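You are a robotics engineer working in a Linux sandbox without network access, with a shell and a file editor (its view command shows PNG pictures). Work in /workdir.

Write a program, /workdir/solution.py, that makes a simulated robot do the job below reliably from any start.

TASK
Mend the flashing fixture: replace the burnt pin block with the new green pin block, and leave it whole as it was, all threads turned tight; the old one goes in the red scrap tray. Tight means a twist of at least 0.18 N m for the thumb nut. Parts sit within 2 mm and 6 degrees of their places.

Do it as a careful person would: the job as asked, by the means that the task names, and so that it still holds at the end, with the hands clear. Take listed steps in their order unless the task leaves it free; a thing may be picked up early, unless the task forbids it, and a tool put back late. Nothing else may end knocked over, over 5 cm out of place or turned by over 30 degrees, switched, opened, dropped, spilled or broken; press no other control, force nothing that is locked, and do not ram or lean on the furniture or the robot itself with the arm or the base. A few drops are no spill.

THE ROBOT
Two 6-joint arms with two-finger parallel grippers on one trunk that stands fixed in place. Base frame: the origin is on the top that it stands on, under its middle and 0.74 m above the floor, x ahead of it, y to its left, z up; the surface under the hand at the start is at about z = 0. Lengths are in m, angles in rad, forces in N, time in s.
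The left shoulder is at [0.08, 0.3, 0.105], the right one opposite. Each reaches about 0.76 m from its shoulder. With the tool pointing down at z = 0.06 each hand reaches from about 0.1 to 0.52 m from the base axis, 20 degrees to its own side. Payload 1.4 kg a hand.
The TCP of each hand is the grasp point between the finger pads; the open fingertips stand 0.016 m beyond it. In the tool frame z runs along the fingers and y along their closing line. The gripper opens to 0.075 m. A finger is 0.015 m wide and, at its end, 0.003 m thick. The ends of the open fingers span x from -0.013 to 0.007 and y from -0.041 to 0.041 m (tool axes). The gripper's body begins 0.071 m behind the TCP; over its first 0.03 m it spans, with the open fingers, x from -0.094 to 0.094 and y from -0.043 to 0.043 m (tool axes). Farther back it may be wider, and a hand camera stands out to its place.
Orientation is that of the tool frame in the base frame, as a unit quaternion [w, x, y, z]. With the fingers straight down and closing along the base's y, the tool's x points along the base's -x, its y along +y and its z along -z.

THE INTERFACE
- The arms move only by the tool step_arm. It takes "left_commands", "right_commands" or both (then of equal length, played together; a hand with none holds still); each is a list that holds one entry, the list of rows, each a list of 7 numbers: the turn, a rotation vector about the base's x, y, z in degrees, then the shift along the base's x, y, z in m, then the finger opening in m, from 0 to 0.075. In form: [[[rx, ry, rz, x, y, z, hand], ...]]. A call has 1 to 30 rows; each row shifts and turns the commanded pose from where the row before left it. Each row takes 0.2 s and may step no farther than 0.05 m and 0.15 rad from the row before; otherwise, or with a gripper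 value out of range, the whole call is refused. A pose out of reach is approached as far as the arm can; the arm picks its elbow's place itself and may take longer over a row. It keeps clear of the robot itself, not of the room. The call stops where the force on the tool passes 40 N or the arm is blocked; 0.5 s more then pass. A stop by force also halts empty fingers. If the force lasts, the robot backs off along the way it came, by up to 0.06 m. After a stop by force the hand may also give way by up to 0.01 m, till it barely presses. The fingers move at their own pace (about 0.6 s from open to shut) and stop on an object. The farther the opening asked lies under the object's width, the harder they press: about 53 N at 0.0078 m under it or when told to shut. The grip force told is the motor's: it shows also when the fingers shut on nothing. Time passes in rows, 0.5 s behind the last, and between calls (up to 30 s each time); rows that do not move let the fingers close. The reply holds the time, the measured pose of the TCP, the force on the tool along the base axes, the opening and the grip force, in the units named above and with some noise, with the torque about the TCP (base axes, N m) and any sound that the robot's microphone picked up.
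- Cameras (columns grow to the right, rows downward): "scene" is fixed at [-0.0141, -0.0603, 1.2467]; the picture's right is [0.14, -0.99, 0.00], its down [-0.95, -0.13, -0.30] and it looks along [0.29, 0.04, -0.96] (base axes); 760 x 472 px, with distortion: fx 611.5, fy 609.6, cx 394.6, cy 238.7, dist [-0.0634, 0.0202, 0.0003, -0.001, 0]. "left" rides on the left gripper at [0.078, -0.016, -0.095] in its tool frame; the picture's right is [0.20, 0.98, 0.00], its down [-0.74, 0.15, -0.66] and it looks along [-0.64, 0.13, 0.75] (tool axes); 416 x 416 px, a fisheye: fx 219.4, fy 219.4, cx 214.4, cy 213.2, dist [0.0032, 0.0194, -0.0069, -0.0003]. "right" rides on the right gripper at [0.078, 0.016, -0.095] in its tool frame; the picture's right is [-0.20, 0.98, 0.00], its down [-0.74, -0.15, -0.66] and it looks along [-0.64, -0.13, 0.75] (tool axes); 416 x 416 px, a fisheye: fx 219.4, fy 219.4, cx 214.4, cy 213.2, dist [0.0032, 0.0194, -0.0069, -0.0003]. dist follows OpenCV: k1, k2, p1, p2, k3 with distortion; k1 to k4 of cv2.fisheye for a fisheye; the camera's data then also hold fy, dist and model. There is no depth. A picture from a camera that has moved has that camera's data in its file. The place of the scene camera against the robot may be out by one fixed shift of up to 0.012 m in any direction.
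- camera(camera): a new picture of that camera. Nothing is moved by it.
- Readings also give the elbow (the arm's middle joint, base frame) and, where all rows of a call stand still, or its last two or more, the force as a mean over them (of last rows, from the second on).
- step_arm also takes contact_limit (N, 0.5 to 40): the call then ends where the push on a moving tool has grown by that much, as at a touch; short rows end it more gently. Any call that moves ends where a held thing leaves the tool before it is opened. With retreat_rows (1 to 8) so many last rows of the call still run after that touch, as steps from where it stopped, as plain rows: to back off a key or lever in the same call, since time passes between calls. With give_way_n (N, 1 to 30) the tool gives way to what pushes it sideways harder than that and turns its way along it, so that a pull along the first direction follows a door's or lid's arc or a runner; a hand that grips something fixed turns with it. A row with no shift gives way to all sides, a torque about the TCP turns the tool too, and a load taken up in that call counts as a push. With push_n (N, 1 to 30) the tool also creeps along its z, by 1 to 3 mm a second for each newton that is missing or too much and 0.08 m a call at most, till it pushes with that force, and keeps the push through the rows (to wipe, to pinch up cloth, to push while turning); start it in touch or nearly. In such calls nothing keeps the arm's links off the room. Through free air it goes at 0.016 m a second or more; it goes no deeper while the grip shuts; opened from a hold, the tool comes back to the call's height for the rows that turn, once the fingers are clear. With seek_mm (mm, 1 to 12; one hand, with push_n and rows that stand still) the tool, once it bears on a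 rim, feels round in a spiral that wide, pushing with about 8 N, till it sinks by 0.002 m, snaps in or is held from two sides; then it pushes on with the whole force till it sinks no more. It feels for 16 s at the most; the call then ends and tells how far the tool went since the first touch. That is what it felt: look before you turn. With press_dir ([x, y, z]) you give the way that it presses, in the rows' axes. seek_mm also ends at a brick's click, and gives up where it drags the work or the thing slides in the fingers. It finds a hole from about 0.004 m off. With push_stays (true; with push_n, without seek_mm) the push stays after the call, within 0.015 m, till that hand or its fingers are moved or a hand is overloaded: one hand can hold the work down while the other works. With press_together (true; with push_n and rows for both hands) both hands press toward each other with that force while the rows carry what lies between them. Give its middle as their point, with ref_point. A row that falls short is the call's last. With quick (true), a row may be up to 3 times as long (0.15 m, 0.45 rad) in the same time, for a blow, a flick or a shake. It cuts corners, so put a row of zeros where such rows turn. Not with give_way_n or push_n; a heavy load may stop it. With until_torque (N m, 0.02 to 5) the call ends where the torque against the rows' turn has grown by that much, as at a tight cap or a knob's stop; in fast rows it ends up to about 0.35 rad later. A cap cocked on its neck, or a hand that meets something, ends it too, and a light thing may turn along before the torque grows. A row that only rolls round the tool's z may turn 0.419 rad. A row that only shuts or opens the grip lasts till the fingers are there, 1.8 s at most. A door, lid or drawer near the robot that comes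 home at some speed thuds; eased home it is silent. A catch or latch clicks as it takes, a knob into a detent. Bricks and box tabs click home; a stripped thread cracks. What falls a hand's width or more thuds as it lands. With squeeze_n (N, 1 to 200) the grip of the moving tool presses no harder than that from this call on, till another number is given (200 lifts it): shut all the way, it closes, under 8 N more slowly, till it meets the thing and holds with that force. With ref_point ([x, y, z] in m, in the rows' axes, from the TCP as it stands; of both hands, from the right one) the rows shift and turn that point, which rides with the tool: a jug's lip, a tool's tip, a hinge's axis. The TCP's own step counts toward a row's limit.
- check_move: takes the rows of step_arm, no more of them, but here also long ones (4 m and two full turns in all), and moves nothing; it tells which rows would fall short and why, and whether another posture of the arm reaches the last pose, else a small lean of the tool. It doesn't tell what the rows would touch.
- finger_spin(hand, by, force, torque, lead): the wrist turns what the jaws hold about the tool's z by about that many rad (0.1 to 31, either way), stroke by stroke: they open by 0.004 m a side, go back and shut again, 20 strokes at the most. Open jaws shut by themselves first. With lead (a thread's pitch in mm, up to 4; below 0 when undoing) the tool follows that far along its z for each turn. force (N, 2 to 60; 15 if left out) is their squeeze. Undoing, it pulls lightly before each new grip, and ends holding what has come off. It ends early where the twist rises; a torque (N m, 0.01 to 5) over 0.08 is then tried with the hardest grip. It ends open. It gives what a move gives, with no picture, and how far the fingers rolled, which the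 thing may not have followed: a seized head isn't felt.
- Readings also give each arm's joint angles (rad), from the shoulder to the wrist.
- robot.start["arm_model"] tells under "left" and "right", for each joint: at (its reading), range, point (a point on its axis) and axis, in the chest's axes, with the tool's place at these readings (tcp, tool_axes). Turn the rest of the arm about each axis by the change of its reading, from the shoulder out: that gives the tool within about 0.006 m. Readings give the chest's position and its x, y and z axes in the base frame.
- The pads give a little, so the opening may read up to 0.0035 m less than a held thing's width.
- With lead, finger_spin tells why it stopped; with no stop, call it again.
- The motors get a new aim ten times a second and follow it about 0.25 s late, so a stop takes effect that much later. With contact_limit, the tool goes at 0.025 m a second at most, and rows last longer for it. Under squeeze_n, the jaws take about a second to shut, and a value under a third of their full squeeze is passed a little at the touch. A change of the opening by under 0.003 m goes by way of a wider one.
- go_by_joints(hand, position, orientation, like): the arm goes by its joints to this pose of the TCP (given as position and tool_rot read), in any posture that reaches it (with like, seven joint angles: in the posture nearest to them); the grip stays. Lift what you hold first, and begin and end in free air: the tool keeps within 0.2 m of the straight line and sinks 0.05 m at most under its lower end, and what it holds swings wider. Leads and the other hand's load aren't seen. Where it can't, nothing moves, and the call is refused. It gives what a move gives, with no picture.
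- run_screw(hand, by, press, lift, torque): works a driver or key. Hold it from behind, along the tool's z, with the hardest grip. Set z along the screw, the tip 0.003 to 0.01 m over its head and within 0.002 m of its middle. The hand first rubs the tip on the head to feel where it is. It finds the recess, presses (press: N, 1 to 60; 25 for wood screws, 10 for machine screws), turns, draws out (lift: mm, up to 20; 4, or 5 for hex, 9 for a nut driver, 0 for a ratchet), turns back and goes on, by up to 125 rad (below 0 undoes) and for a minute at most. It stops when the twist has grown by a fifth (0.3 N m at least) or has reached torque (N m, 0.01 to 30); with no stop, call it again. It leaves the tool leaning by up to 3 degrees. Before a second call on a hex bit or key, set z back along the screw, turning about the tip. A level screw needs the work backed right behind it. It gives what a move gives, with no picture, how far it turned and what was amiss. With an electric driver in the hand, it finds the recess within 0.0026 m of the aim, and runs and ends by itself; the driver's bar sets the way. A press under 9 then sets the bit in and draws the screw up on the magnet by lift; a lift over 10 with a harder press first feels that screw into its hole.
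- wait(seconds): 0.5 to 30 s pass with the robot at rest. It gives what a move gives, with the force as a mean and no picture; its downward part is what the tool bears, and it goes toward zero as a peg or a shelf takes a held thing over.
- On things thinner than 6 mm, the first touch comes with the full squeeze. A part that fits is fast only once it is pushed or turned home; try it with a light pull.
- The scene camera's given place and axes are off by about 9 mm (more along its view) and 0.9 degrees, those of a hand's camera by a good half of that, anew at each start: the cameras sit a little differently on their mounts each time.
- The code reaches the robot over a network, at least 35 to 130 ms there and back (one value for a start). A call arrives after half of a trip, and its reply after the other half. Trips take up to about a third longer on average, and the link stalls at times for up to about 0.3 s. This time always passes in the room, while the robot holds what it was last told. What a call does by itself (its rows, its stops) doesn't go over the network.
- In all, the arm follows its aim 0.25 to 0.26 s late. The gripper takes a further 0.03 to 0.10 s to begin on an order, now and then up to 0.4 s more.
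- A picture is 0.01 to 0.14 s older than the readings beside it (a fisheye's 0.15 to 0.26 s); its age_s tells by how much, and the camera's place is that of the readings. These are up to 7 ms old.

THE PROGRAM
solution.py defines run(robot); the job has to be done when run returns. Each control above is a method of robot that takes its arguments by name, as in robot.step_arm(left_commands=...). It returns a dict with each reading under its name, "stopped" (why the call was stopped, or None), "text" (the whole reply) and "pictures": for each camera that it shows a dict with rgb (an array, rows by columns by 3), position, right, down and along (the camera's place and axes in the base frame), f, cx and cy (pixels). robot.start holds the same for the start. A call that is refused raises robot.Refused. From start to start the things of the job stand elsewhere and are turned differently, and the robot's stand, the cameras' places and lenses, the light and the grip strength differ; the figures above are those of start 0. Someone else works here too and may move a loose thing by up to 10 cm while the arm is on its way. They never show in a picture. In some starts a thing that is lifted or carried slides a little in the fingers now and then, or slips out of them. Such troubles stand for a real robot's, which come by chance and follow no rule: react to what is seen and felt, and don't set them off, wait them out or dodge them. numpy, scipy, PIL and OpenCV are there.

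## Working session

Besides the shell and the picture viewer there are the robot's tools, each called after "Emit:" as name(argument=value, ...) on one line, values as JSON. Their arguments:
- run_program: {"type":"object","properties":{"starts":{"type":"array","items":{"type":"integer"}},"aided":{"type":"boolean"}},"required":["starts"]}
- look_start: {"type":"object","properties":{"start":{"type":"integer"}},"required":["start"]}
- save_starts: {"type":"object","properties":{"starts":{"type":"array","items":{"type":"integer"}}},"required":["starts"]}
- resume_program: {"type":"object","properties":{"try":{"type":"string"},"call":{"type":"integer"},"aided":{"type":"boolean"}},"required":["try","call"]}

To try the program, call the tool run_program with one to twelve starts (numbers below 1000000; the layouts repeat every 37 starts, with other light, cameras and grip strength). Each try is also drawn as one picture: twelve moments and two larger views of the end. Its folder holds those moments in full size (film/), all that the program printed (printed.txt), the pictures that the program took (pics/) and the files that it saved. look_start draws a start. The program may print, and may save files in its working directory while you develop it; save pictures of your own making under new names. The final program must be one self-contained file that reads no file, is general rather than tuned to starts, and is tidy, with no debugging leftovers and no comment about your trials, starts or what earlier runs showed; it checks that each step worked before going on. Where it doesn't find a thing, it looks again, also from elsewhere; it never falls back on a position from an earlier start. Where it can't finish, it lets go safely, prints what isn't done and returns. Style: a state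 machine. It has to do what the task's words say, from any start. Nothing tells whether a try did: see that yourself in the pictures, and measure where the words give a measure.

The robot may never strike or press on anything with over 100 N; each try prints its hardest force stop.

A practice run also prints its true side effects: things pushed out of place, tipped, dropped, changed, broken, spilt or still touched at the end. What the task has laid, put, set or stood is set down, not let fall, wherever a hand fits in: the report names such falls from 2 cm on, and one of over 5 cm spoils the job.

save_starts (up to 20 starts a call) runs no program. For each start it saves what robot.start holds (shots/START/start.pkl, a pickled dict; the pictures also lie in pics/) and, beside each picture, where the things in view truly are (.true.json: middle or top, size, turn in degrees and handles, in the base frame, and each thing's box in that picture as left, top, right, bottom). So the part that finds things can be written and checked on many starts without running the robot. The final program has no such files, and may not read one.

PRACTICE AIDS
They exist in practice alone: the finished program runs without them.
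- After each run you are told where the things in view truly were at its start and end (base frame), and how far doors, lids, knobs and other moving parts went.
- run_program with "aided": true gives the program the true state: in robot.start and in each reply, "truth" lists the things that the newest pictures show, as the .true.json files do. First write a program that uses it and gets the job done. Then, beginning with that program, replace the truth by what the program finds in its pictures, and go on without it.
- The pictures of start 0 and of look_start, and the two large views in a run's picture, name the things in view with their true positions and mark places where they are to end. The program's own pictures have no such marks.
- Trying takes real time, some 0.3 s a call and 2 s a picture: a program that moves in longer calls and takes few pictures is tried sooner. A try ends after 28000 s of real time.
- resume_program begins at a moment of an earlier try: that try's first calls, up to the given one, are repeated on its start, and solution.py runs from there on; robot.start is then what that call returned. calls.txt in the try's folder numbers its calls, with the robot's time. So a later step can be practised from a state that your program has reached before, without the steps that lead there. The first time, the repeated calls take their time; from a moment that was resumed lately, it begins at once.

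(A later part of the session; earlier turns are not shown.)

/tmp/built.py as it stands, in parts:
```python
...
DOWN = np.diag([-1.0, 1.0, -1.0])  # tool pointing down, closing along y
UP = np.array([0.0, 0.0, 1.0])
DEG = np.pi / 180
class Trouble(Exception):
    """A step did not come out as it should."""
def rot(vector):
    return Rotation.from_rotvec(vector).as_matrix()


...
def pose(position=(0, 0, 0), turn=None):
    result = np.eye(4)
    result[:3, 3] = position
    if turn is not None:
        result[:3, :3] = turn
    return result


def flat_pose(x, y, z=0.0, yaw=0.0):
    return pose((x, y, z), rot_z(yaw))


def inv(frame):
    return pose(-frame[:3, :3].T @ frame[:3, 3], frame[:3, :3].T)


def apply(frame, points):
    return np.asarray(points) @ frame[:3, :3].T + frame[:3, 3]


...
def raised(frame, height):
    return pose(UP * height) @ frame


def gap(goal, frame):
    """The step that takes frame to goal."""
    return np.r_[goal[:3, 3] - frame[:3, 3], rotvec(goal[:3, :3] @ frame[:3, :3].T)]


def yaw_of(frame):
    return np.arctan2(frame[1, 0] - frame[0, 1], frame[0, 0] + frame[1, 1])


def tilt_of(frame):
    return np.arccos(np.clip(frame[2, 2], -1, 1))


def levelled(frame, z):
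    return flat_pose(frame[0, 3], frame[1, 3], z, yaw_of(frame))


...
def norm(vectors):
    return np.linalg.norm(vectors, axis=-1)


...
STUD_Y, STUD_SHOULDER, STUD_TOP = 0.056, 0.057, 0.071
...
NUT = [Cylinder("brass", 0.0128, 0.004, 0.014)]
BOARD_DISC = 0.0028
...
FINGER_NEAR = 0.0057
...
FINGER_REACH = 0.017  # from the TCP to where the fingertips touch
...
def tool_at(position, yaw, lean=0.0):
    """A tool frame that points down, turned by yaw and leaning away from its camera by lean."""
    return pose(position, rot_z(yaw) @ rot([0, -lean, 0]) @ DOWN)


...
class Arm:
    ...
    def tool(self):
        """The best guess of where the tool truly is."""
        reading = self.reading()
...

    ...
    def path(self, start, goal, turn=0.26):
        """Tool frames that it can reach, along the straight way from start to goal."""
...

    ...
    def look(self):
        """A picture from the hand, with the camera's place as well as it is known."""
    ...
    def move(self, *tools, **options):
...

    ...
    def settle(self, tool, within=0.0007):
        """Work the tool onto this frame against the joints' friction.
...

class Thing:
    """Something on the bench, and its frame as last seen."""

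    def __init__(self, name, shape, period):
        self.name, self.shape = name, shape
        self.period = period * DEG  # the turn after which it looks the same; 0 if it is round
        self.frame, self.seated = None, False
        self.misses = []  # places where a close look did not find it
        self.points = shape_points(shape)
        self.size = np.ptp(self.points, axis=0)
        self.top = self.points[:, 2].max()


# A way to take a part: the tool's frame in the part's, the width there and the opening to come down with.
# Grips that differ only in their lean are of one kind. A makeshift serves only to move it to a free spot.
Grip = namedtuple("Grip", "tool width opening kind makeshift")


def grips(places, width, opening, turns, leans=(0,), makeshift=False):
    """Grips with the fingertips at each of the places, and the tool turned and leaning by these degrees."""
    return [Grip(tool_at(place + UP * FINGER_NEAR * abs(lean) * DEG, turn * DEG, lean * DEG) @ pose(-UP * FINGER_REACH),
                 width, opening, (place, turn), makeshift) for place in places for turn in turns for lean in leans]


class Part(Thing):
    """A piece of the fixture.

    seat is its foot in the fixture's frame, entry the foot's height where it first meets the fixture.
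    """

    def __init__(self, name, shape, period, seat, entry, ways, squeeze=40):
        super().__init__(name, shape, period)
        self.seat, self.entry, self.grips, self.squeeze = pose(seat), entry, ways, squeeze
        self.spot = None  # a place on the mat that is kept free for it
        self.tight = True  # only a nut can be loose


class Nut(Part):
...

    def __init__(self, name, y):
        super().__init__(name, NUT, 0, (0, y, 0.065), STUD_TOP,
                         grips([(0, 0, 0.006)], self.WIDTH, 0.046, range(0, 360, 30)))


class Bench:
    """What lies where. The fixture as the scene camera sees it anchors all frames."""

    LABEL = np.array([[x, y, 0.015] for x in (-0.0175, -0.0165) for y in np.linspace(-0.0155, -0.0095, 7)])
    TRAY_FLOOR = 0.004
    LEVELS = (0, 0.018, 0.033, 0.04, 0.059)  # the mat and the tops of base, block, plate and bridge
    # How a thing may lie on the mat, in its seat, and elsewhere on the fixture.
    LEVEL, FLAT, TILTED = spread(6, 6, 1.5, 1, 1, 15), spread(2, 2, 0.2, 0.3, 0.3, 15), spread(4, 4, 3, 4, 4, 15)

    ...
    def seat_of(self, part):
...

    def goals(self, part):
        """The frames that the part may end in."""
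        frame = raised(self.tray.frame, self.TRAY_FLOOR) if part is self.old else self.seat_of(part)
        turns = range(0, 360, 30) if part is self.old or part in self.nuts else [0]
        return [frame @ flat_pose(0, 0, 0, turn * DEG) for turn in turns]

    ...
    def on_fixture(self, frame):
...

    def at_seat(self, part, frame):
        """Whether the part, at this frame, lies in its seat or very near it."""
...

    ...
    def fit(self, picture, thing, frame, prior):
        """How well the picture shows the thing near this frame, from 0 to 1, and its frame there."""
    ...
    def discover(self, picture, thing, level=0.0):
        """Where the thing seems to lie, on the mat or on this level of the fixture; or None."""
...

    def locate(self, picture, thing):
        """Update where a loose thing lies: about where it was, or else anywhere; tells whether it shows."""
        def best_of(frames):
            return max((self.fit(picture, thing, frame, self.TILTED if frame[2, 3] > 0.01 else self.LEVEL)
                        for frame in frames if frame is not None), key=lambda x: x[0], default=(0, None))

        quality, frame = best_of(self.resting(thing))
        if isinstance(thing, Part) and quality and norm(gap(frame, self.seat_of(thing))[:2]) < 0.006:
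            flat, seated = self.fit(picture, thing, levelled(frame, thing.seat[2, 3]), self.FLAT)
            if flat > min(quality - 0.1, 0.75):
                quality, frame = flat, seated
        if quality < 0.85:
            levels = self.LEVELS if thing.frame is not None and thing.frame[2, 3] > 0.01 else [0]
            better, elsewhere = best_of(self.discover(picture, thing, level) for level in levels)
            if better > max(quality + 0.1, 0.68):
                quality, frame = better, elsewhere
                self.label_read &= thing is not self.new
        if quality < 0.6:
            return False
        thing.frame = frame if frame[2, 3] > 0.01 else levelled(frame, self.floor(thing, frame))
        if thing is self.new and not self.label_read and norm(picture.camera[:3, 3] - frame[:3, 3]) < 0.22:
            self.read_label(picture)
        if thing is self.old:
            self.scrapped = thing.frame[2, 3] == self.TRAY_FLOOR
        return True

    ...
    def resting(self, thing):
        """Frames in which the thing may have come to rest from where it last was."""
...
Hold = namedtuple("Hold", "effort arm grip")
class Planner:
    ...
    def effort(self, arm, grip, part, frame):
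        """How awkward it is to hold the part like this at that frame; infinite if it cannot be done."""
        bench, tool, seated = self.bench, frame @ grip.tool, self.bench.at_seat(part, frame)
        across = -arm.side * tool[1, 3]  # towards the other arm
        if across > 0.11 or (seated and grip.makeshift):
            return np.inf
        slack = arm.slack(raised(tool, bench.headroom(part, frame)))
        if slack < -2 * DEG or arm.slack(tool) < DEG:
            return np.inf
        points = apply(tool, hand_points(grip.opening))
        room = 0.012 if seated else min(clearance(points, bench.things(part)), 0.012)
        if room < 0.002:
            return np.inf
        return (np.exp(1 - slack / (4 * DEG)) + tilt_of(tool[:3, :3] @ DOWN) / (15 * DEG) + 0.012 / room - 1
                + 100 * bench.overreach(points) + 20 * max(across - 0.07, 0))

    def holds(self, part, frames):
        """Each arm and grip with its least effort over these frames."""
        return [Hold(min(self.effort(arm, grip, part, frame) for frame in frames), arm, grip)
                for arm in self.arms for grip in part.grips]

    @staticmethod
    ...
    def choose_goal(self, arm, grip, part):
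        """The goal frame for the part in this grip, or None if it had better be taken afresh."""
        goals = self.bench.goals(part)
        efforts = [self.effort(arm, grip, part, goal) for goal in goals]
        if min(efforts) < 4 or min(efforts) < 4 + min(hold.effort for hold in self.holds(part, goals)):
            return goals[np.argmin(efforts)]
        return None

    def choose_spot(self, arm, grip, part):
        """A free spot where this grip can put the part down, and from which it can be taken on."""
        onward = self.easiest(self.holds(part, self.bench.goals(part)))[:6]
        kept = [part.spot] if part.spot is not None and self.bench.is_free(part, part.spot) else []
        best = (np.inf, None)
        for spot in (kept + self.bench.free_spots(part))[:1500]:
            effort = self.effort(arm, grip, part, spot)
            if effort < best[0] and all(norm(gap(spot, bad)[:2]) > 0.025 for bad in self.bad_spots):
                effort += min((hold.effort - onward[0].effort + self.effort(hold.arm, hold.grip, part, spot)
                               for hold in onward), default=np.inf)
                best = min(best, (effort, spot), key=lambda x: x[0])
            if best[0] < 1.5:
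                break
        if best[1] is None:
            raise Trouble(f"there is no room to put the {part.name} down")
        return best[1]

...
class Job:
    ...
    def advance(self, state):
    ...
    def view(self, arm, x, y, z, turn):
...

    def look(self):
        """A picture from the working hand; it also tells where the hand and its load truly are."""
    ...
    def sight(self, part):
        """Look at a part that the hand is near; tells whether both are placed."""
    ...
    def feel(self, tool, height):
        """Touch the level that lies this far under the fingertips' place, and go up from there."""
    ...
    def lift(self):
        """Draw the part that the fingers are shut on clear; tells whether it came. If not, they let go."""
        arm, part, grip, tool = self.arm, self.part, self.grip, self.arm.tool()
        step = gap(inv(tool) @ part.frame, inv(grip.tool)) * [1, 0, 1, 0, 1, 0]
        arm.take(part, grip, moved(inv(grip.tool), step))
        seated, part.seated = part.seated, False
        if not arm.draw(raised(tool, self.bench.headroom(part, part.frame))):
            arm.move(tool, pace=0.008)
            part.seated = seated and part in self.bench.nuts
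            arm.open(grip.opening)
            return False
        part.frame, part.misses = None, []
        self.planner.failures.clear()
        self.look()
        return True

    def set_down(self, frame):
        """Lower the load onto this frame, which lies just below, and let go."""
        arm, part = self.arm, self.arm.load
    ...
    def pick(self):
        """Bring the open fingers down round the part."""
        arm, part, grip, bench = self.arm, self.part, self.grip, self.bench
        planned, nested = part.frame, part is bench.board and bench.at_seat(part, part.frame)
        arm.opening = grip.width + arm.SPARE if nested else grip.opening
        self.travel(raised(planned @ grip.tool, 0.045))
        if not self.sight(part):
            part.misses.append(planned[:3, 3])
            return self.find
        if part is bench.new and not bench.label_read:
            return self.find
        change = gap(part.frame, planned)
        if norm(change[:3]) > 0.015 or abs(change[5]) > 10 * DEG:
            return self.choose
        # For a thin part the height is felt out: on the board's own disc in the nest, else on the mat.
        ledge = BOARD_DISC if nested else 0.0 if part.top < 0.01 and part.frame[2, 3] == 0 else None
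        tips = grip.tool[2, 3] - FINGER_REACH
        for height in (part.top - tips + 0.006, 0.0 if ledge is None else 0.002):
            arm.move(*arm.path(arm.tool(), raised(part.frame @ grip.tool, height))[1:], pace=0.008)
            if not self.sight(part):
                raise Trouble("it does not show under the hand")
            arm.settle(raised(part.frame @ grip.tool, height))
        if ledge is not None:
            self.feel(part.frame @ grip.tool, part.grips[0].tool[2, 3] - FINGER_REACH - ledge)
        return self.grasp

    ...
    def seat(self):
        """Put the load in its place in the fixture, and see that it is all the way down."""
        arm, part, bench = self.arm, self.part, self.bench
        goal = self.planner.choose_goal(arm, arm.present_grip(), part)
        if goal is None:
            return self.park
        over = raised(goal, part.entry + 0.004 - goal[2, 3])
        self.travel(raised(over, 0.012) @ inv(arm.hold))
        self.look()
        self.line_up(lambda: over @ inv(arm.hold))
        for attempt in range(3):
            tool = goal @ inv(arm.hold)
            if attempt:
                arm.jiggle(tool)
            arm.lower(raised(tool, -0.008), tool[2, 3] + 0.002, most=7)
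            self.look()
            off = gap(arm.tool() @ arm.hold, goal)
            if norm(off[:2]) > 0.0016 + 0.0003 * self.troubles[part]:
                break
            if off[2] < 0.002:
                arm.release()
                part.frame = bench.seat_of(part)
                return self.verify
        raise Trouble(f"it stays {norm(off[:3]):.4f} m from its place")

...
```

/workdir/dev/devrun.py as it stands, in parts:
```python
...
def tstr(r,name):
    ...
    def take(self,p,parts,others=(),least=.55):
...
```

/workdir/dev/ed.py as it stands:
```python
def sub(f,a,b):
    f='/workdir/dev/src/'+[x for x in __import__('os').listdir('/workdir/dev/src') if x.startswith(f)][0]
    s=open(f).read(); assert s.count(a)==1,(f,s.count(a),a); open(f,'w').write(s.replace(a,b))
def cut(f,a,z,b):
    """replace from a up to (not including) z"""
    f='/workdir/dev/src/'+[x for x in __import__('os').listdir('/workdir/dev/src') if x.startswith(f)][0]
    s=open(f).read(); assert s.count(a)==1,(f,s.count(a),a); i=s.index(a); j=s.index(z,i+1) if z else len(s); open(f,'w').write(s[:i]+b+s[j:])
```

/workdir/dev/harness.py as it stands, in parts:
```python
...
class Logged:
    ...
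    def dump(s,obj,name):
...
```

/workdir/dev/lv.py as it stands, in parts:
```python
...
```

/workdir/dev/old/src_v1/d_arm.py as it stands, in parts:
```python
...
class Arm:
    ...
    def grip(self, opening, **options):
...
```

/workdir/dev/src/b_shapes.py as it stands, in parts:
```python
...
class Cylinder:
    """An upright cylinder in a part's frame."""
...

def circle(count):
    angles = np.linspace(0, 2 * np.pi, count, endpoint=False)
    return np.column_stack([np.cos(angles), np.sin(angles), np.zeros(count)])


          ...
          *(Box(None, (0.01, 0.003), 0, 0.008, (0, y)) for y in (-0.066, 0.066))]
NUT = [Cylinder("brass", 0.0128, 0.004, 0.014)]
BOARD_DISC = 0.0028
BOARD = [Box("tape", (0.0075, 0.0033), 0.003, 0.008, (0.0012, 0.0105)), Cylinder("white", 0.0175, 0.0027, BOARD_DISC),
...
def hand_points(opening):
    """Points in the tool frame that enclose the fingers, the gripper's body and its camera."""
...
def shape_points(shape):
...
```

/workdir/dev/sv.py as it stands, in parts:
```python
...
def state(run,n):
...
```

```bash
cd /workdir/dev; cp -r src src_bak5; grep -n -A8 "seat l left thumb" ../runs/019_start1/trace.txt | cut -c1-150 | head -5; grep -n -B3 "seat l left thumb" ../runs/019_start1/trace.txt | cut -c1-150 | head -8; grep -h -B1 "seat . .* thumb nut" ../runs/022_*/trace.txt | grep lower | awk '{print $3,$5}' | tr '\n' ' '
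python3 - <<'EOF'
from ed import *
sub('b','''def circle(count):''','''class Turned:
    """A solid that lies at some frame within the part's."""

    def __init__(self, solid, frame):
        self.solid, self.frame, self.back, self.hue = solid, frame, inv(frame), solid.hue
        self.samples = [apply(frame, solid.samples[0])]

    def edges(self, eye):
        points, along, out, rim = self.solid.edges(apply(self.back, eye))
        return apply(self.frame, points), along @ self.back[:3, :3], out @ self.back[:3, :3], rim

    def hides(self, eye, points, grow):
        return self.solid.hides(apply(self.back, eye), apply(self.back, points), grow)

    def distance(self, points):
        return self.solid.distance(apply(self.back, points))


def circle(count):''')
sub('b','''NUT = [Cylinder("brass", 0.0128, 0.004, 0.014)]
''','''NUT, NUT_COLLAR = [Cylinder("brass", 0.0128, 0.004, 0.014)], Cylinder("brass", 0.0065, 0, 0.003)
''')
cut('e','''    def __init__(self, name, shape, period):''','''

# A way to take''','''    def __init__(self, name, shape, period):
        self.name, self.frame, self.seated = name, None, False
        self.misses = []  # places where a close look did not find it
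        self.reshape(shape, period)

    def reshape(self, shape, period):
        self.shape, self.points = shape, shape_points(shape)
        self.period = period * DEG  # the turn after which it looks the same; 0 if it is round
        self.size = np.ptp(self.points, axis=0)
        self.top = self.points[:, 2].max()
''')
cut('e','''# A way to take a part''','''class Part(Thing)''','''# A way to take a part: the tool's frame in the part's, the width there and the opening to come down with.
# Grips that differ only in their lean are of one kind. A makeshift serves only to move it to a free spot.
Grip = namedtuple("Grip", "tool width opening kind makeshift")
Kind = namedtuple("Kind", "place turn")


def grips(places, width, opening, turns, leans=(0,), makeshift=False):
    """Grips with the fingertips at each of the places, and the tool turned and leaning by these degrees."""
    return [Grip(tool_at(place + UP * FINGER_NEAR * abs(np.sin(lean * DEG)), turn * DEG, lean * DEG)
                 @ pose(-UP * FINGER_REACH), width, opening, Kind(place, turn), makeshift)
            for place in places for turn in turns for lean in leans]


''')
sub('e','''        self.tight = True  # only a nut can be loose
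''','''        self.tight, self.lie = True, UPRIGHT  # only a nut can be loose, or lie otherwise
''')
sub('e','''class Thing:
''','''UPRIGHT, ON_SIDE, OVERTURNED = range(3)


class Thing:
''')
cut('e','''    def __init__(self, name, y):''','''class Bench''','''    # The upright nut's frame within that of each way to lie.
    LIES = [np.eye(4), pose((-0.009, 0, WIDTH / 2), rot([0, np.pi / 2, 0])), pose(UP * 0.014, rot([0, np.pi, 0]))]

    def __init__(self, name, y):
        super().__init__(name, NUT, 0, (0, y, 0.065), STUD_TOP, [])
        self.lay(UPRIGHT)

    def lay(self, lie):
        """Take it to lie this way. If it has tumbled, the grips that lean serve to tip it."""
        self.lie, width = lie, (self.WIDTH, 0.046)
        self.reshape([Turned(solid, self.LIES[lie]) for solid in NUT + [NUT_COLLAR] * (lie == ON_SIDE)],
                     360 * (lie == ON_SIDE))
        if lie == UPRIGHT:
            self.grips = grips([(0, 0, 0.006)], *width, range(0, 360, 30))
        elif lie == ON_SIDE:
            self.grips = (grips([(0, 0, 0.007)], *width, [0], [-37])
                          + grips([(0, 0, 0.008)], *width, (0, 180), makeshift=True))
        else:
            self.grips = (grips([(0, 0, 0.002)], *width, range(0, 360, 90), [-35])
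                          + grips([(0, 0, 0.003)], *width, range(0, 360, 30), makeshift=True))

    def tip(self, grip):
        """Take it to lie a quarter turn nearer upright; returns its new frame within the old."""
        change = flat_pose(0, 0, 0, grip.kind.turn * DEG) @ self.LIES[self.lie] @ inv(self.LIES[self.lie - 1])
        self.lay(self.lie - 1)
        return change


''')
sub('e','''        """The frames that the part may end in."""
''','''        """The frames that the part may end in; none while it lies tumbled."""
        if part.lie != UPRIGHT:
            return []
''')
cut('e','''    def locate(self, picture, thing):''','''        if quality < 0.6:
            return False
        thing.frame =''','''    def best_place(self, picture, thing):
        """How well and where a loose thing shows: about where it was, or else anywhere."""
        def best_of(frames):
            return max((self.fit(picture, thing, frame, self.TILTED if frame[2, 3] > 0.01 else self.LEVEL)
                        for frame in frames if frame is not None), key=lambda x: x[0], default=(0, None))

        quality, frame = best_of(self.resting(thing))
        if isinstance(thing, Part) and quality and norm(gap(frame, self.seat_of(thing))[:2]) < 0.006:
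            flat, seated = self.fit(picture, thing, levelled(frame, thing.seat[2, 3]), self.FLAT)
            if flat > min(quality - 0.1, 0.75):
                quality, frame = flat, seated
        if quality < 0.85:
            levels = self.LEVELS if thing.frame is not None and thing.frame[2, 3] > 0.01 else [0]
            better, elsewhere = best_of(self.discover(picture, thing, level) for level in levels)
            if better > max(quality + 0.1, 0.68):
                quality, frame = better, elsewhere
                self.label_read &= thing is not self.new
        return quality, frame

    def locate(self, picture, thing):
        """Update where and how a loose thing lies; tells whether it shows."""
        quality, frame = self.best_place(picture, thing)
        if thing in self.nuts and quality < 0.75:
            lie = thing.lie
            thing.lay(UPRIGHT if lie == ON_SIDE else ON_SIDE)
            better, other = self.best_place(picture, thing)
            if better > max(quality + 0.15, 0.7):
                quality, frame = better, other
            else:
                thing.lay(lie)
''')
sub('f','''tilt_of(tool[:3, :3] @ DOWN) / (15 * DEG) + 0.012 / room - 1
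                + 100''','''min(tilt_of(tool[:3, :3] @ DOWN) / (15 * DEG), 1.35)
                + 0.012 / room - 1 + 100''')
sub('f','''        """Each arm and grip with its least effort over these frames."""
        return [Hold(min(self.effort(arm, grip, part, frame) for frame in frames), arm, grip)
                for arm in self.arms for grip in part.grips]
''','''        """Each arm and grip with its least effort over these frames; without frames any proper grip will do."""
        return [Hold(min((self.effort(arm, grip, part, frame) for frame in frames),
                         default=np.inf if grip.makeshift else 0), arm, grip)
                for arm in self.arms for grip in part.grips]
''')
sub('f','''        if min(efforts) < 4 or min(efforts) < 4 + min(hold.effort for hold in self.holds(part, goals)):
''','''        least = min(efforts, default=np.inf)
        if least < 4 or least < 4 + min(hold.effort for hold in self.holds(part, goals)):
''')
sub('f','''            if best[0] < 1.5:
                break''','''            if best[0] < 1.5 + 2 * grip.makeshift:
                break''')
sub('g','''        self.planner.failures.clear()
        self.look()
        return True
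''','''        self.planner.failures.clear()
        self.look()
        if part.lie != UPRIGHT and not grip.makeshift:
            arm.take(part, grip._replace(makeshift=True), arm.hold @ part.tip(grip))
        return True
''')
cut('g','''        # For a thin part the height is felt out''','''        return self.grasp''','''        # For a low grip the height is felt out: on the board's own disc in the nest, else on the mat.
        tips = grip.kind.place[2]
        ledge = BOARD_DISC if nested else 0.0 if tips < 0.004 and part.frame[2, 3] == 0 else None
        for height in (part.top - tips + 0.006, 0.0 if ledge is None else 0.002):
            arm.move(*arm.path(arm.tool(), raised(part.frame @ grip.tool, height))[1:], pace=0.008)
            if not self.sight(part) or part.lie != lie:
                raise Trouble("it does not show under the hand")
            arm.settle(raised(part.frame @ grip.tool, height))
        if ledge is not None:
            self.feel(part.frame @ grip.tool, tips - ledge)
''')
sub('g','''        planned, nested = part.frame, part is bench.board and bench.at_seat(part, part.frame)
''','''        planned, lie, nested = part.frame, part.lie, part is bench.board and bench.at_seat(part, part.frame)
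''')
sub('g','''abs(change[5]) > 10 * DEG:''','''abs(change[5]) > 10 * DEG or part.lie != lie:''')
sub('g','''            if off[2] < 0.002:
''','''            if part in bench.nuts and off[2] < -0.004:
                part.lay(OVERTURNED)
                arm.take(part, arm.grip._replace(makeshift=True), arm.hold @ pose(UP * 0.004))
                raise Trouble("it finds no thread, so it is upside down")
            if off[2] < 0.002:
''')
EOF
cat > ex6.py <<'EOF'
from lib import *
import devrun
def go(job,r):
    b=job.bench
    def drive(state,until):
        while state and not until(state):
            name=state.__name__; n=len(r.log)-1; r.dump((job,name,n),f'st/{n:04d}_{name}.pkl'); state=job.advance(state); p=job.part
            if name not in('choose','deliver','unscrew'): print(f"[{n}] {name} {job.arm.hand[0]} {p.name} lie{p.lie} {job.link.reply.get('time_s',0):.0f}s",None if p.frame is None else (p.frame[:3,3]*1000,round(yaw_of(p.frame)/DEG)),devrun.tstr(r,p.name),flush=True)
            if sum(job.troubles.values())>=6 or max(job.visits.values())>=12: return None
        return state
    s=drive(job.choose,lambda s:s==job.choose and not b.on_fixture(b.nuts[0].frame) and not b.on_fixture(b.nuts[1].frame))
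    b.scrapped=True; b.old.seated=False; b.old.frame=raised(b.tray.frame,.004); b.new.seated=True
    print('--- pretend overturned')
    b.nuts[0].lay(OVERTURNED)
    s=drive(job.choose,lambda s:s==job.screw)
    if s is None: return
    b.nuts[0].tight=True
    print('--- pretend overturned, then forget')
    n=b.nuts[1]; n.lay(OVERTURNED)
    s=drive(job.choose,lambda s:s==job.check and n.lie==ON_SIDE)
    if s is None: return
    n.lay(UPRIGHT); n.frame=pose((.02,.02,0))@n.frame
    for arm in job.arms:
        for v in job.VIEWS: job.view(arm,*v); job.look()
    job.view(job.arm,*job.VIEWS[0])
    drive(job.check,lambda s:s==job.screw)
EOF
echo '{"exp":"ex6"}' > cfg.json; python3 -c "
from lib import *
b=Bench(); n=b.nuts[0]
for l in (2,1):
    n.lay(l); g=n.grips[1 if l==2 else 0]; h=inv(g.tool)@n.tip(g); t=inv(h); print(n.lie,t[:3,3]*1000,t[:3,2],apply(t,hand_points(.03))[:,2].min(),apply(t,[[.0057,0,.017],[.078,0,-.095]])*1000)"
```

```text
77:[434] seat l left thumb nut 708s/33s [301.0, 96.0, 66.0] y-52.0 t180 [265.0, -87.0, 7.0] y-106.0 t0
78-    [450] seat off [-0.52  0.62] -0.0 q0.38 [0.75 0.12] -0.0 q0.43 False
79-    [452] seat off [0.75 0.12] -0.0 q0.43 [0.67 0.06] -0.0 q0.49 False
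80-    [454] seat off [0.67 0.06] -0.0 q0.49 [ 0.52 -0.12] -0.0 q0.44 False
81-verify, left thumb nut: it does not sit in its place
74-[423] pick l left thumb nut 688s/24s [164.0, 160.0, 7.0] y-174.0 t180 [265.0, -87.0, 7.0] y-106.0 t0
75-[431] grasp l left thumb nut 692s/8s [166.0, 157.0, 16.0] y-174.0 t180 [265.0, -87.0, 7.0] y-106.0 t0
76-    [443] lower False z-expected -8.5 xy [-0.33 -0.38]
77:[434] seat l left thumb nut 708s/33s [301.0, 96.0, 66.0] y-52.0 t180 [265.0, -87.0, 7.0] y-106.0 t0
True -2.7 True -2.6 True -1.8 True -1.6 True -1.7 True -1.3 True -2.8 True -3.0 True -2.7 True -2.1 True -2.1 True -2.9 True -2.4 True -1.2 True -3.0 True -2.5 True -2.3 True -3.2 True -2.0 True -1.6 1 [-14.19   0.    22.55] [ 0.82  0.   -0.57] -0.016346172284602983 [[  -3.54    0.      8.13]
 [-136.75    0.     13.15]]
0 [-11.21   0.    19.23] [ 0.8  0.  -0.6] -0.015496568874740817 [[  -1.06    0.      4.45]
 [-134.02    0.     14.11]]
```

Emit:
run_program(starts=[0,3,4,9], aided=true)

```text
start 0: the program ran to its end; ended at 567 s after 264 calls; force stops 0; side effects: none; picture: runs/025_start0/film.png
truly, at the start (base frame, m): green pin block middle [0.375, 0.138, 0.009], turned 143.0 degrees; nest plate middle [0.35, -0.01, 0.037], turned -90.0 degrees; reference board middle [0.35, -0.01, 0.041], turned -90.0 degrees; red bridge middle [0.35, -0.01, 0.05], turned -90.0 degrees; thumb nut middle [0.35, 0.046, 0.066], turned -90.0 degrees; thumb nut middle [0.35, -0.066, 0.066], turned -90.0 degrees; red scrap tray top [0.369, -0.185, 0.004], turned -98.0 degrees; white plug middle [0.401, 0.291, 0.005], turned -90.0 degrees; blue plug middle [0.398, 0.345, 0.005], turned -90.0 degrees; white plug middle [0.401, 0.245, 0.005], turned -90.0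 degrees; blue plug middle [0.397, 0.391, 0.005], turned -90.0 degrees; red scrap tray middle [0.369, -0.185, 0.014], turned -98.0 degrees; white lead middle [0.279, 0.268, 0.002]; blue lead middle [0.279, 0.368, 0.002]; red plug middle [0.398, 0.445, 0.005], turned -90.0 degrees; red plug middle [0.397, 0.491, 0.005], turned -90.0 degrees
truly, at the end (base frame, m): green pin block middle [0.375, 0.138, 0.009], turned 143.0 degrees; nest plate middle [0.35, -0.01, 0.037], turned -90.0 degrees; reference board middle [0.35, -0.01, 0.041], turned -90.0 degrees; red bridge middle [0.35, -0.01, 0.05], turned -90.0 degrees; thumb nut middle [0.216, 0.098, 0.007], turned 66.0 degrees; thumb nut middle [0.276, 0.098, 0.007], turned -58.0 degrees; burnt pin block middle [0.35, -0.01, 0.027], turned -90.0 degrees; red scrap tray top [0.369, -0.185, 0.004], turned -98.0 degrees; red scrap tray middle [0.369, -0.185, 0.014], turned -98.0 degrees; white lead middle [0.279, 0.268, 0.002]; white plug middle [0.401, 0.245, 0.005], turned -90.0 degrees; white plug middle [0.401, 0.291, 0.005], turned -90.0 degrees; blue lead middle [0.279, 0.368, 0.002]; blue plug middle [0.398, 0.345, 0.005], turned -90.0 degrees; blue plug middle [0.397, 0.391, 0.005], turned -90.0 degrees; fixture leaflet middle [0.615, -0.011, 0.133], turned -84.0 degrees
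--- pretend overturned
pick, left thumb nut: it does not show under the hand
pick, left thumb nut: it does not show under the hand
pick, left thumb nut: it does not show under the hand
pick, left thumb nut: it does not show under the hand
pick, left thumb nut: it does not show under the hand
pick, left thumb nut: it does not show under the hand

start 3: the program ran to its end; ended at 557 s after 270 calls; force stops 0; side effects: none; picture: runs/025_start3/film.png
truly, at the start (base frame, m): green pin block middle [0.246, 0.205, 0.009], turned -117.0 degrees; nest plate middle [0.3, 0.04, 0.037], turned -90.0 degrees; reference board middle [0.3, 0.04, 0.041], turned -90.0 degrees; red bridge middle [0.3, 0.04, 0.05], turned -90.0 degrees; thumb nut middle [0.3, 0.096, 0.066], turned -90.0 degrees; thumb nut middle [0.3, -0.016, 0.066], turned -90.0 degrees; burnt pin block middle [0.3, 0.04, 0.027], turned -90.0 degrees; red scrap tray top [0.29, -0.193, 0.004], turned -74.0 degrees; white plug middle [0.351, 0.295, 0.005], turned -90.0 degrees; white plug middle [0.351, 0.341, 0.005], turned -90.0 degrees; blue plug middle [0.348, 0.395, 0.005], turned -90.0 degrees; red scrap tray middle [0.29, -0.193, 0.014], turned -74.0 degrees; blue plug middle [0.347, 0.441, 0.005], turned -90.0 degrees; docked watch head middle [0.469, 0.47, 0.051], turned -20.0 degrees; white lead middle [0.229, 0.318, 0.002]; red plug middle [0.348, 0.495, 0.005], turned -90.0 degrees
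truly, at the end (base frame, m): green pin block middle [0.246, 0.205, 0.009], turned -117.0 degrees; nest plate middle [0.3, 0.04, 0.037], turned -90.0 degrees; reference board middle [0.3, 0.04, 0.041], turned -90.0 degrees; red bridge middle [0.3, 0.04, 0.05], turned -90.0 degrees; thumb nut middle [0.312, 0.185, 0.007], turned -68.0 degrees; thumb nut middle [0.173, -0.066, 0.007], turned -138.0 degrees; burnt pin block middle [0.3, 0.04, 0.027], turned -90.0 degrees; red scrap tray top [0.29, -0.193, 0.004], turned -74.0 degrees; white plug middle [0.351, 0.295, 0.005], turned -90.0 degrees; white plug middle [0.351, 0.341, 0.005], turned -90.0 degrees; white lead middle [0.229, 0.318, 0.002]; red scrap tray middle [0.29, -0.193, 0.014], turned -74.0 degrees; blue plug middle [0.348, 0.395, 0.005], turned -90.0 degrees; blue lead middle [0.229, 0.418, 0.002]; fixture leaflet middle [0.525, 0.022, 0.133], turned -86.0 degrees; blue plug middle [0.347, 0.441, 0.005], turned -90.0 degrees
--- pretend overturned
pick, left thumb nut: it does not show under the hand
pick, left thumb nut: it does not show under the hand
pick, left thumb nut: it does not show under the hand

start 4: the program ran to its end; ended at 560 s after 241 calls; force stops 0; side effects: none; picture: runs/025_start4/film.png
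truly, at the start (base frame, m): green pin block middle [0.38, 0.086, 0.009], turned 32.0 degrees; nest plate middle [0.35, -0.06, 0.037], turned -90.0 degrees; reference board middle [0.35, -0.06, 0.041], turned -90.0 degrees; red bridge middle [0.35, -0.06, 0.05], turned -90.0 degrees; thumb nut middle [0.35, -0.004, 0.066], turned -90.0 degrees; thumb nut middle [0.35, -0.116, 0.066], turned -90.0 degrees; burnt pin block middle [0.35, -0.06, 0.027], turned -90.0 degrees; red scrap tray top [0.372, -0.277, 0.004], turned -99.0 degrees; blue plug middle [0.398, 0.295, 0.005], turned -90.0 degrees; red scrap tray middle [0.372, -0.277, 0.014], turned -99.0 degrees; blue plug middle [0.397, 0.341, 0.005], turned -90.0 degrees; white plug middle [0.401, 0.241, 0.005], turned -90.0 degrees; red plug middle [0.398, 0.395, 0.005], turned -90.0 degrees; white plug middle [0.401, 0.195, 0.005], turned -90.0 degrees; docked watch head middle [0.519, 0.37, 0.051], turned -20.0 degrees; blue lead middle [0.279, 0.318, 0.002]
truly, at the end (base frame, m): green pin block middle [0.38, 0.086, 0.009], turned 32.0 degrees; nest plate middle [0.35, -0.06, 0.037], turned -90.0 degrees; reference board middle [0.35, -0.06, 0.041], turned -90.0 degrees; red bridge middle [0.35, -0.06, 0.05], turned -90.0 degrees; thumb nut middle [0.235, 0.055, 0.007], turned 102.0 degrees; thumb nut middle [0.278, -0.172, 0.007], turned -60.0 degrees; burnt pin block middle [0.35, -0.06, 0.027], turned -90.0 degrees; red scrap tray top [0.372, -0.277, 0.004], turned -99.0 degrees; blue plug middle [0.398, 0.295, 0.005], turned -90.0 degrees; blue plug middle [0.397, 0.341, 0.005], turned -90.0 degrees; white plug middle [0.401, 0.241, 0.005], turned -90.0 degrees; docked watch head middle [0.519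, 0.37, 0.051], turned -20.0 degrees; red plug middle [0.398, 0.395, 0.005], turned -90.0 degrees; white plug middle [0.401, 0.195, 0.005], turned -90.0 degrees; red scrap tray middle [0.372, -0.277, 0.014], turned -99.0 degrees; blue lead middle [0.279, 0.318, 0.002]
--- pretend overturned

start 9: the program ran to its end; ended at 517 s after 245 calls; force stops 0; side effects: none; picture: runs/025_start9/film.png
truly, at the start (base frame, m): green pin block middle [0.285, 0.195, 0.009], turned -172.0 degrees; nest plate middle [0.35, 0.04, 0.037], turned -90.0 degrees; reference board middle [0.35, 0.04, 0.041], turned -90.0 degrees; red bridge middle [0.35, 0.04, 0.05], turned -90.0 degrees; thumb nut middle [0.35, 0.096, 0.066], turned -90.0 degrees; thumb nut middle [0.35, -0.016, 0.066], turned -90.0 degrees; burnt pin block middle [0.35, 0.04, 0.027], turned -90.0 degrees; red scrap tray top [0.269, -0.155, 0.004], turned -57.0 degrees; white plug middle [0.401, 0.295, 0.005], turned -90.0 degrees; white plug middle [0.401, 0.341, 0.005], turned -90.0 degrees; blue plug middle [0.398, 0.395, 0.005], turned -90.0 degrees; white lead middle [0.279, 0.318, 0.002]; blue plug middle [0.397, 0.441, 0.005], turned -90.0 degrees; blue lead middle [0.279, 0.418, 0.002]; red scrap tray middle [0.269, -0.155, 0.014], turned -57.0 degrees; red plug middle [0.398, 0.495, 0.005], turned -90.0 degrees
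truly, at the end (base frame, m): green pin block middle [0.285, 0.195, 0.009], turned -172.0 degrees; nest plate middle [0.35, 0.04, 0.037], turned -90.0 degrees; reference board middle [0.35, 0.04, 0.041], turned -90.0 degrees; red bridge middle [0.35, 0.04, 0.05], turned -90.0 degrees; thumb nut middle [0.227, 0.152, 0.007], turned -64.0 degrees; thumb nut middle [0.219, -0.072, 0.007], turned -48.0 degrees; burnt pin block middle [0.35, 0.04, 0.027], turned -90.0 degrees; red scrap tray top [0.269, -0.155, 0.004], turned -57.0 degrees; white lead middle [0.279, 0.318, 0.002]; white plug middle [0.401, 0.295, 0.005], turned -90.0 degrees; red scrap tray middle [0.269, -0.155, 0.014], turned -57.0 degrees; white plug middle [0.401, 0.341, 0.005], turned -90.0 degrees; blue lead middle [0.279, 0.418, 0.002]; fixture leaflet middle [0.592, -0.063, 0.133], turned -83.0 degrees; red lead middle [0.279, 0.518, 0.002]
--- pretend overturned
pick, left thumb nut: it does not show under the hand
pick, left thumb nut: it does not show under the hand
pick, left thumb nut: it does not show under the hand
pick, left thumb nut: it does not show under the hand
pick, left thumb nut: it does not show under the hand
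pick, left thumb nut: it does not show under the hand
```

```bash
cd /workdir; for s in 0 3; do echo == $s; sed -n '/pretend overturned$/,$p' runs/025_start$s/trace.txt | sed 's/thumb nut//; s/array//' | cut -c1-175 | grep -v "recover\|^    nut"; done
```

```text
== 0
--- pretend overturned
pick, left : it does not show under the hand
[167] pick l left  lie2 386s (([213.36,  94.06,   0.  ]), 0) [218.0, 99.0, 7.0] y65.0 t0 [276.0, 98.0, 7.0] y-58.0 t0
[173] check l left  lie2 390s (([213.23,  92.61,   0.  ]), 0) [218.0, 99.0, 7.0] y65.0 t0 [276.0, 98.0, 7.0] y-58.0 t0
pick, left : it does not show under the hand
[175] pick l left  lie2 404s (([212.98,  92.7 ,   0.  ]), 0) [218.0, 99.0, 7.0] y65.0 t0 [276.0, 98.0, 7.0] y-58.0 t0
[182] check l left  lie2 408s (([212.98,  92.7 ,   0.  ]), 0) [218.0, 99.0, 7.0] y65.0 t0 [276.0, 98.0, 7.0] y-58.0 t0
[183] find l left  lie2 417s (([214.45,  93.08,   0.  ]), 0) [218.0, 99.0, 7.0] y65.0 t0 [276.0, 98.0, 7.0] y-58.0 t0
pick, left : it does not show under the hand
[188] pick r left  lie2 436s (([212.57,  94.41,   0.  ]), 0) [218.0, 99.0, 7.0] y65.0 t0 [276.0, 98.0, 7.0] y-58.0 t0
[195] check r left  lie2 440s (([212.57,  94.41,   0.  ]), 0) [218.0, 99.0, 7.0] y65.0 t0 [276.0, 98.0, 7.0] y-58.0 t0
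[196] find r left  lie2 449s (([213.86,  98.95,   0.  ]), 0) [218.0, 99.0, 7.0] y65.0 t0 [276.0, 98.0, 7.0] y-58.0 t0
pick, left : it does not show under the hand
[201] pick l left  lie2 465s (([214.18,  92.95,   0.  ]), 0) [218.0, 99.0, 7.0] y65.0 t0 [276.0, 98.0, 7.0] y-58.0 t0
[208] check l left  lie2 469s (([214.18,  92.95,   0.  ]), 0) [218.0, 99.0, 7.0] y65.0 t0 [276.0, 98.0, 7.0] y-58.0 t0
[209] find l left  lie2 476s (([214.41,  93.12,   0.  ]), 0) [218.0, 99.0, 7.0] y65.0 t0 [276.0, 98.0, 7.0] y-58.0 t0
    [224] lower True z-expected -1.5 xy [-0.71  0.32]
[212] pick l left  lie2 504s (([213.67,  92.03,   0.  ]), 0) [218.0, 99.0, 7.0] y65.0 t0 [276.0, 98.0, 7.0] y-58.0 t0
[229] grasp l left  lie2 508s None [219.0, 98.0, 16.0] y66.0 t1 [276.0, 98.0, 7.0] y-58.0 t0
    [237] lower True z-expected -1.8 xy [-2.23 -0.84]
[232] park l left  lie2 519s (([211.61,  91.13,   0.  ]), 0) [216.0, 98.0, 7.0] y66.0 t0 [276.0, 98.0, 7.0] y-58.0 t0
[240] check l left  lie2 519s (([211.51,  90.82,   0.  ]), 0) [216.0, 98.0, 7.0] y66.0 t0 [276.0, 98.0, 7.0] y-58.0 t0
[242] pick l left  lie2 524s (([211.51,  90.82,   0.  ]), 0) [216.0, 98.0, 7.0] y66.0 t0 [276.0, 98.0, 7.0] y-58.0 t0
[244] find l left  lie2 533s (([212.99,  92.37,   0.  ]), 0) [216.0, 98.0, 7.0] y66.0 t0 [276.0, 98.0, 7.0] y-58.0 t0
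pick, left : it does not show under the hand
[248] pick l left  lie2 544s (([212.81,  92.58,   0.  ]), 0) [216.0, 98.0, 7.0] y66.0 t0 [276.0, 98.0, 7.0] y-58.0 t0
[255] check l left  lie2 548s (([212.81,  92.58,   0.  ]), 0) [216.0, 98.0, 7.0] y66.0 t0 [276.0, 98.0, 7.0] y-58.0 t0
[256] find l left  lie2 557s (([212.73,  92.17,   0.  ]), 0) [216.0, 98.0, 7.0] y66.0 t0 [276.0, 98.0, 7.0] y-58.0 t0
pick, left : it does not show under the hand
[260] pick l left  lie2 566s (([211.44,  93.05,   0.  ]), 0) [216.0, 98.0, 7.0] y66.0 t0 [276.0, 98.0, 7.0] y-58.0 t0
== 3
--- pretend overturned
[132] pick l left  lie2 318s (([310.92, 187.48,   0.  ]), -1) [311.0, 182.0, 7.0] y-67.0 t0 [173.0, -66.0, 7.0] y-138.0 t0
[134] find l left  lie2 325s (([313.58, 187.49,   0.  ]), -1) [311.0, 182.0, 7.0] y-67.0 t0 [173.0, -66.0, 7.0] y-138.0 t0
pick, left : it does not show under the hand
[137] pick l left  lie2 335s (([310.94, 188.29,   0.  ]), -1) [311.0, 182.0, 7.0] y-67.0 t0 [173.0, -66.0, 7.0] y-138.0 t0
[143] check l left  lie2 338s (([311.21, 188.22,   0.  ]), -1) [311.0, 182.0, 7.0] y-67.0 t0 [173.0, -66.0, 7.0] y-138.0 t0
    [159] lower True z-expected -1.2 xy [-0.64 -0.3 ]
[145] pick l left  lie2 371s (([311.53, 188.59,   0.  ]), -1) [311.0, 182.0, 7.0] y-67.0 t0 [173.0, -66.0, 7.0] y-138.0 t0
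[164] grasp l left  lie2 375s None [311.0, 182.0, 16.0] y-68.0 t1 [173.0, -66.0, 7.0] y-138.0 t0
    [172] lower True z-expected -1.2 xy [-1.55 -0.41]
[167] park l left  lie2 386s (([310.47, 189.64,   0.  ]), 0) [312.0, 185.0, 7.0] y-67.0 t0 [173.0, -66.0, 7.0] y-138.0 t0
[175] check l left  lie2 386s (([312.44, 191.3 ,   0.  ]), 0) [312.0, 185.0, 7.0] y-67.0 t0 [173.0, -66.0, 7.0] y-138.0 t0
[177] pick l left  lie2 390s (([312.44, 191.3 ,   0.  ]), 0) [312.0, 185.0, 7.0] y-67.0 t0 [173.0, -66.0, 7.0] y-138.0 t0
[179] find l left  lie2 398s (([314.73, 190.2 ,   0.  ]), 0) [312.0, 185.0, 7.0] y-67.0 t0 [173.0, -66.0, 7.0] y-138.0 t0
[182] pick l left  lie2 404s (([314.73, 190.2 ,   0.  ]), 0) [312.0, 185.0, 7.0] y-67.0 t0 [173.0, -66.0, 7.0] y-138.0 t0
[184] find l left  lie2 412s (([314.83, 189.98,   0.  ]), 0) [312.0, 185.0, 7.0] y-67.0 t0 [173.0, -66.0, 7.0] y-138.0 t0
[187] pick l left  lie2 419s (([314.83, 189.98,   0.  ]), 0) [312.0, 185.0, 7.0] y-67.0 t0 [173.0, -66.0, 7.0] y-138.0 t0
[189] find l left  lie2 426s (([314.91, 190.02,   0.  ]), 0) [312.0, 185.0, 7.0] y-67.0 t0 [173.0, -66.0, 7.0] y-138.0 t0
[192] pick l left  lie2 433s (([314.91, 190.02,   0.  ]), 0) [312.0, 185.0, 7.0] y-67.0 t0 [173.0, -66.0, 7.0] y-138.0 t0
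[194] find l left  lie2 440s (([314.84, 190.15,   0.  ]), 0) [312.0, 185.0, 7.0] y-67.0 t0 [173.0, -66.0, 7.0] y-138.0 t0
pick, left : it does not show under the hand
[197] pick l left  lie2 449s (([311.76, 190.38,   0.  ]), 0) [312.0, 185.0, 7.0] y-67.0 t0 [173.0, -66.0, 7.0] y-138.0 t0
[203] check l left  lie2 454s (([311.76, 190.38,   0.  ]), 0) [312.0, 185.0, 7.0] y-67.0 t0 [173.0, -66.0, 7.0] y-138.0 t0
[204] find l left  lie2 462s (([314.71, 190.07,   0.  ]), 0) [312.0, 185.0, 7.0] y-67.0 t0 [173.0, -66.0, 7.0] y-138.0 t0
    [216] lower True z-expected -1.4 xy [ 0.39 -0.67]
[207] pick l left  lie2 480s (([312.48, 191.2 ,   0.  ]), 0) [312.0, 185.0, 7.0] y-67.0 t0 [173.0, -66.0, 7.0] y-138.0 t0
[219] grasp l left  lie2 484s None [312.0, 185.0, 17.0] y-67.0 t0 [173.0, -66.0, 7.0] y-138.0 t0
    [227] lower True z-expected -1.0 xy [-0.13  0.49]
[222] park l left  lie2 496s (([311.88, 190.56,   0.  ]), 0) [312.0, 185.0, 7.0] y-68.0 t0 [173.0, -66.0, 7.0] y-138.0 t0
[230] check l left  lie2 496s (([312.46, 191.83,   0.  ]), 0) [312.0, 185.0, 7.0] y-68.0 t0 [173.0, -66.0, 7.0] y-138.0 t0
pick, left : it does not show under the hand
[232] pick l left  lie2 503s (([311.8 , 191.02,   0.  ]), 0) [312.0, 185.0, 7.0] y-68.0 t0 [173.0, -66.0, 7.0] y-138.0 t0
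[238] check l left  lie2 508s (([311.8 , 191.02,   0.  ]), 0) [312.0, 185.0, 7.0] y-68.0 t0 [173.0, -66.0, 7.0] y-138.0 t0
[239] find l left  lie2 516s (([314.62, 190.61,   0.  ]), 0) [312.0, 185.0, 7.0] y-68.0 t0 [173.0, -66.0, 7.0] y-138.0 t0
    [253] lower True z-expected -1.2 xy [-0.19  0.88]
[242] pick l left  lie2 540s (([312.44, 191.77,   0.  ]), 0) [312.0, 185.0, 7.0] y-68.0 t0 [173.0, -66.0, 7.0] y-138.0 t0
[257] grasp l left  lie2 544s None [311.0, 186.0, 16.0] y-68.0 t0 [173.0, -66.0, 7.0] y-138.0 t0
    [265] lower True z-expected -1.4 xy [-1.63  1.03]
[260] park l left  lie2 556s (([310.33, 191.09,   0.  ]), 0) [312.0, 185.0, 7.0] y-68.0 t0 [173.0, -66.0, 7.0] y-138.0 t0
[268] check l left  lie2 556s (([312.  , 191.38,   0.  ]), 0) [312.0, 185.0, 7.0] y-68.0 t0 [173.0, -66.0, 7.0] y-138.0 t0
```

```bash
cd /workdir/dev; python3 lv.py 025_start3 4 1 0,0,416,416 133-135 138-143 176-179 186-189| cut -c1-120; sed -n '/pretend overturned$/,$p' ../runs/025_start4/trace.txt | sed 's/thumb nut//; s/array//' | cut -c1-130 | grep -v "recover\|^    nut" | head -14
```

```text
134 l q0.99/390 step [0.12 0.91 1.75] [-0.17 -0.63 -0.05] sig [0.28 0.19 0.52] z 64.2
139 l q1.00/406 step [-0.18  0.02  2.41] [-0.27 -0.62 -0.15] sig [0.27 0.2  0.53] z 66.3
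139 l q0.57/53 step [-0.01  0.   -0.04] [-0.01  0.    0.  ] sig [0.25 0.19 0.45] z 66.3
141 l q1.00/300 step [ 0.62 -0.23  0.27] [ 0.   -0.25  0.02] sig [0.26 0.15 0.38] z 34.1
176 l q0.98/182 step [ 0.67 -0.21 -0.15] [-0.01 -0.14  0.11] sig [0.29 0.14 0.41] z 60.2
176 l q0.75/63 step [-0.02  0.04 -0.23] [-0.11  0.01  0.02] sig [0.21 0.13 0.32] z 59.9
179 l q0.98/399 step [0.03 0.71 1.6 ] [ 0.03 -0.28 -0.02] sig [0.28 0.21 0.55] z 64.6
186 l q0.90/375 step [ 0.68  0.51 -0.79] [0.3  0.12 0.25] sig [0.79 0.49 0.72] z 124.3
189 l q0.99/407 step [ 0.28 -0.39  1.63] [-0.1  -0.42 -0.08] sig [0.28 0.2  0.55] z 64.4
--- pretend overturned
[165] pick r left  lie2 374s (([229.1 ,  53.03,   0.  ]), 0) [235.0, 55.0, 7.0] y102.0 t0 [278.0, -172.0, 7.0] y-60.0 t0
[167] find r left  lie2 383s (([230.14,  57.93,   0.  ]), 0) [235.0, 55.0, 7.0] y102.0 t0 [278.0, -172.0, 7.0] y-60.0 t0
[171] pick r left  lie2 392s (([230.14,  57.93,   0.  ]), 0) [235.0, 55.0, 7.0] y102.0 t0 [278.0, -172.0, 7.0] y-60.0 t0
[174] find r left  lie2 400s (([230.22,  58.21,   0.  ]), 0) [235.0, 55.0, 7.0] y102.0 t0 [278.0, -172.0, 7.0] y-60.0 t0
[178] pick r left  lie2 409s (([230.22,  58.21,   0.  ]), 0) [235.0, 55.0, 7.0] y102.0 t0 [278.0, -172.0, 7.0] y-60.0 t0
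[181] find r left  lie2 418s (([230.31,  58.43,   0.  ]), 0) [235.0, 55.0, 7.0] y102.0 t0 [278.0, -172.0, 7.0] y-60.0 t0
[185] pick r left  lie2 427s (([230.31,  58.43,   0.  ]), 0) [235.0, 55.0, 7.0] y102.0 t0 [278.0, -172.0, 7.0] y-60.0 t0
[188] find r left  lie2 436s (([230.3 ,  58.51,   0.  ]), 0) [235.0, 55.0, 7.0] y102.0 t0 [278.0, -172.0, 7.0] y-60.0 t0
[192] pick r left  lie2 444s (([230.3 ,  58.51,   0.  ]), 0) [235.0, 55.0, 7.0] y102.0 t0 [278.0, -172.0, 7.0] y-60.0 t0
[195] find r left  lie2 453s (([230.28,  58.42,   0.  ]), 0) [235.0, 55.0, 7.0] y102.0 t0 [278.0, -172.0, 7.0] y-60.0 t0
[199] pick r left  lie2 462s (([230.28,  58.42,   0.  ]), 0) [235.0, 55.0, 7.0] y102.0 t0 [278.0, -172.0, 7.0] y-60.0 t0
[202] find r left  lie2 471s (([230.23,  58.31,   0.  ]), 0) [235.0, 55.0, 7.0] y102.0 t0 [278.0, -172.0, 7.0] y-60.0 t0
[206] pick r left  lie2 480s (([230.23,  58.31,   0.  ]), 0) [235.0, 55.0, 7.0] y102.0 t0 [278.0, -172.0, 7.0] y-60.0 t0
```

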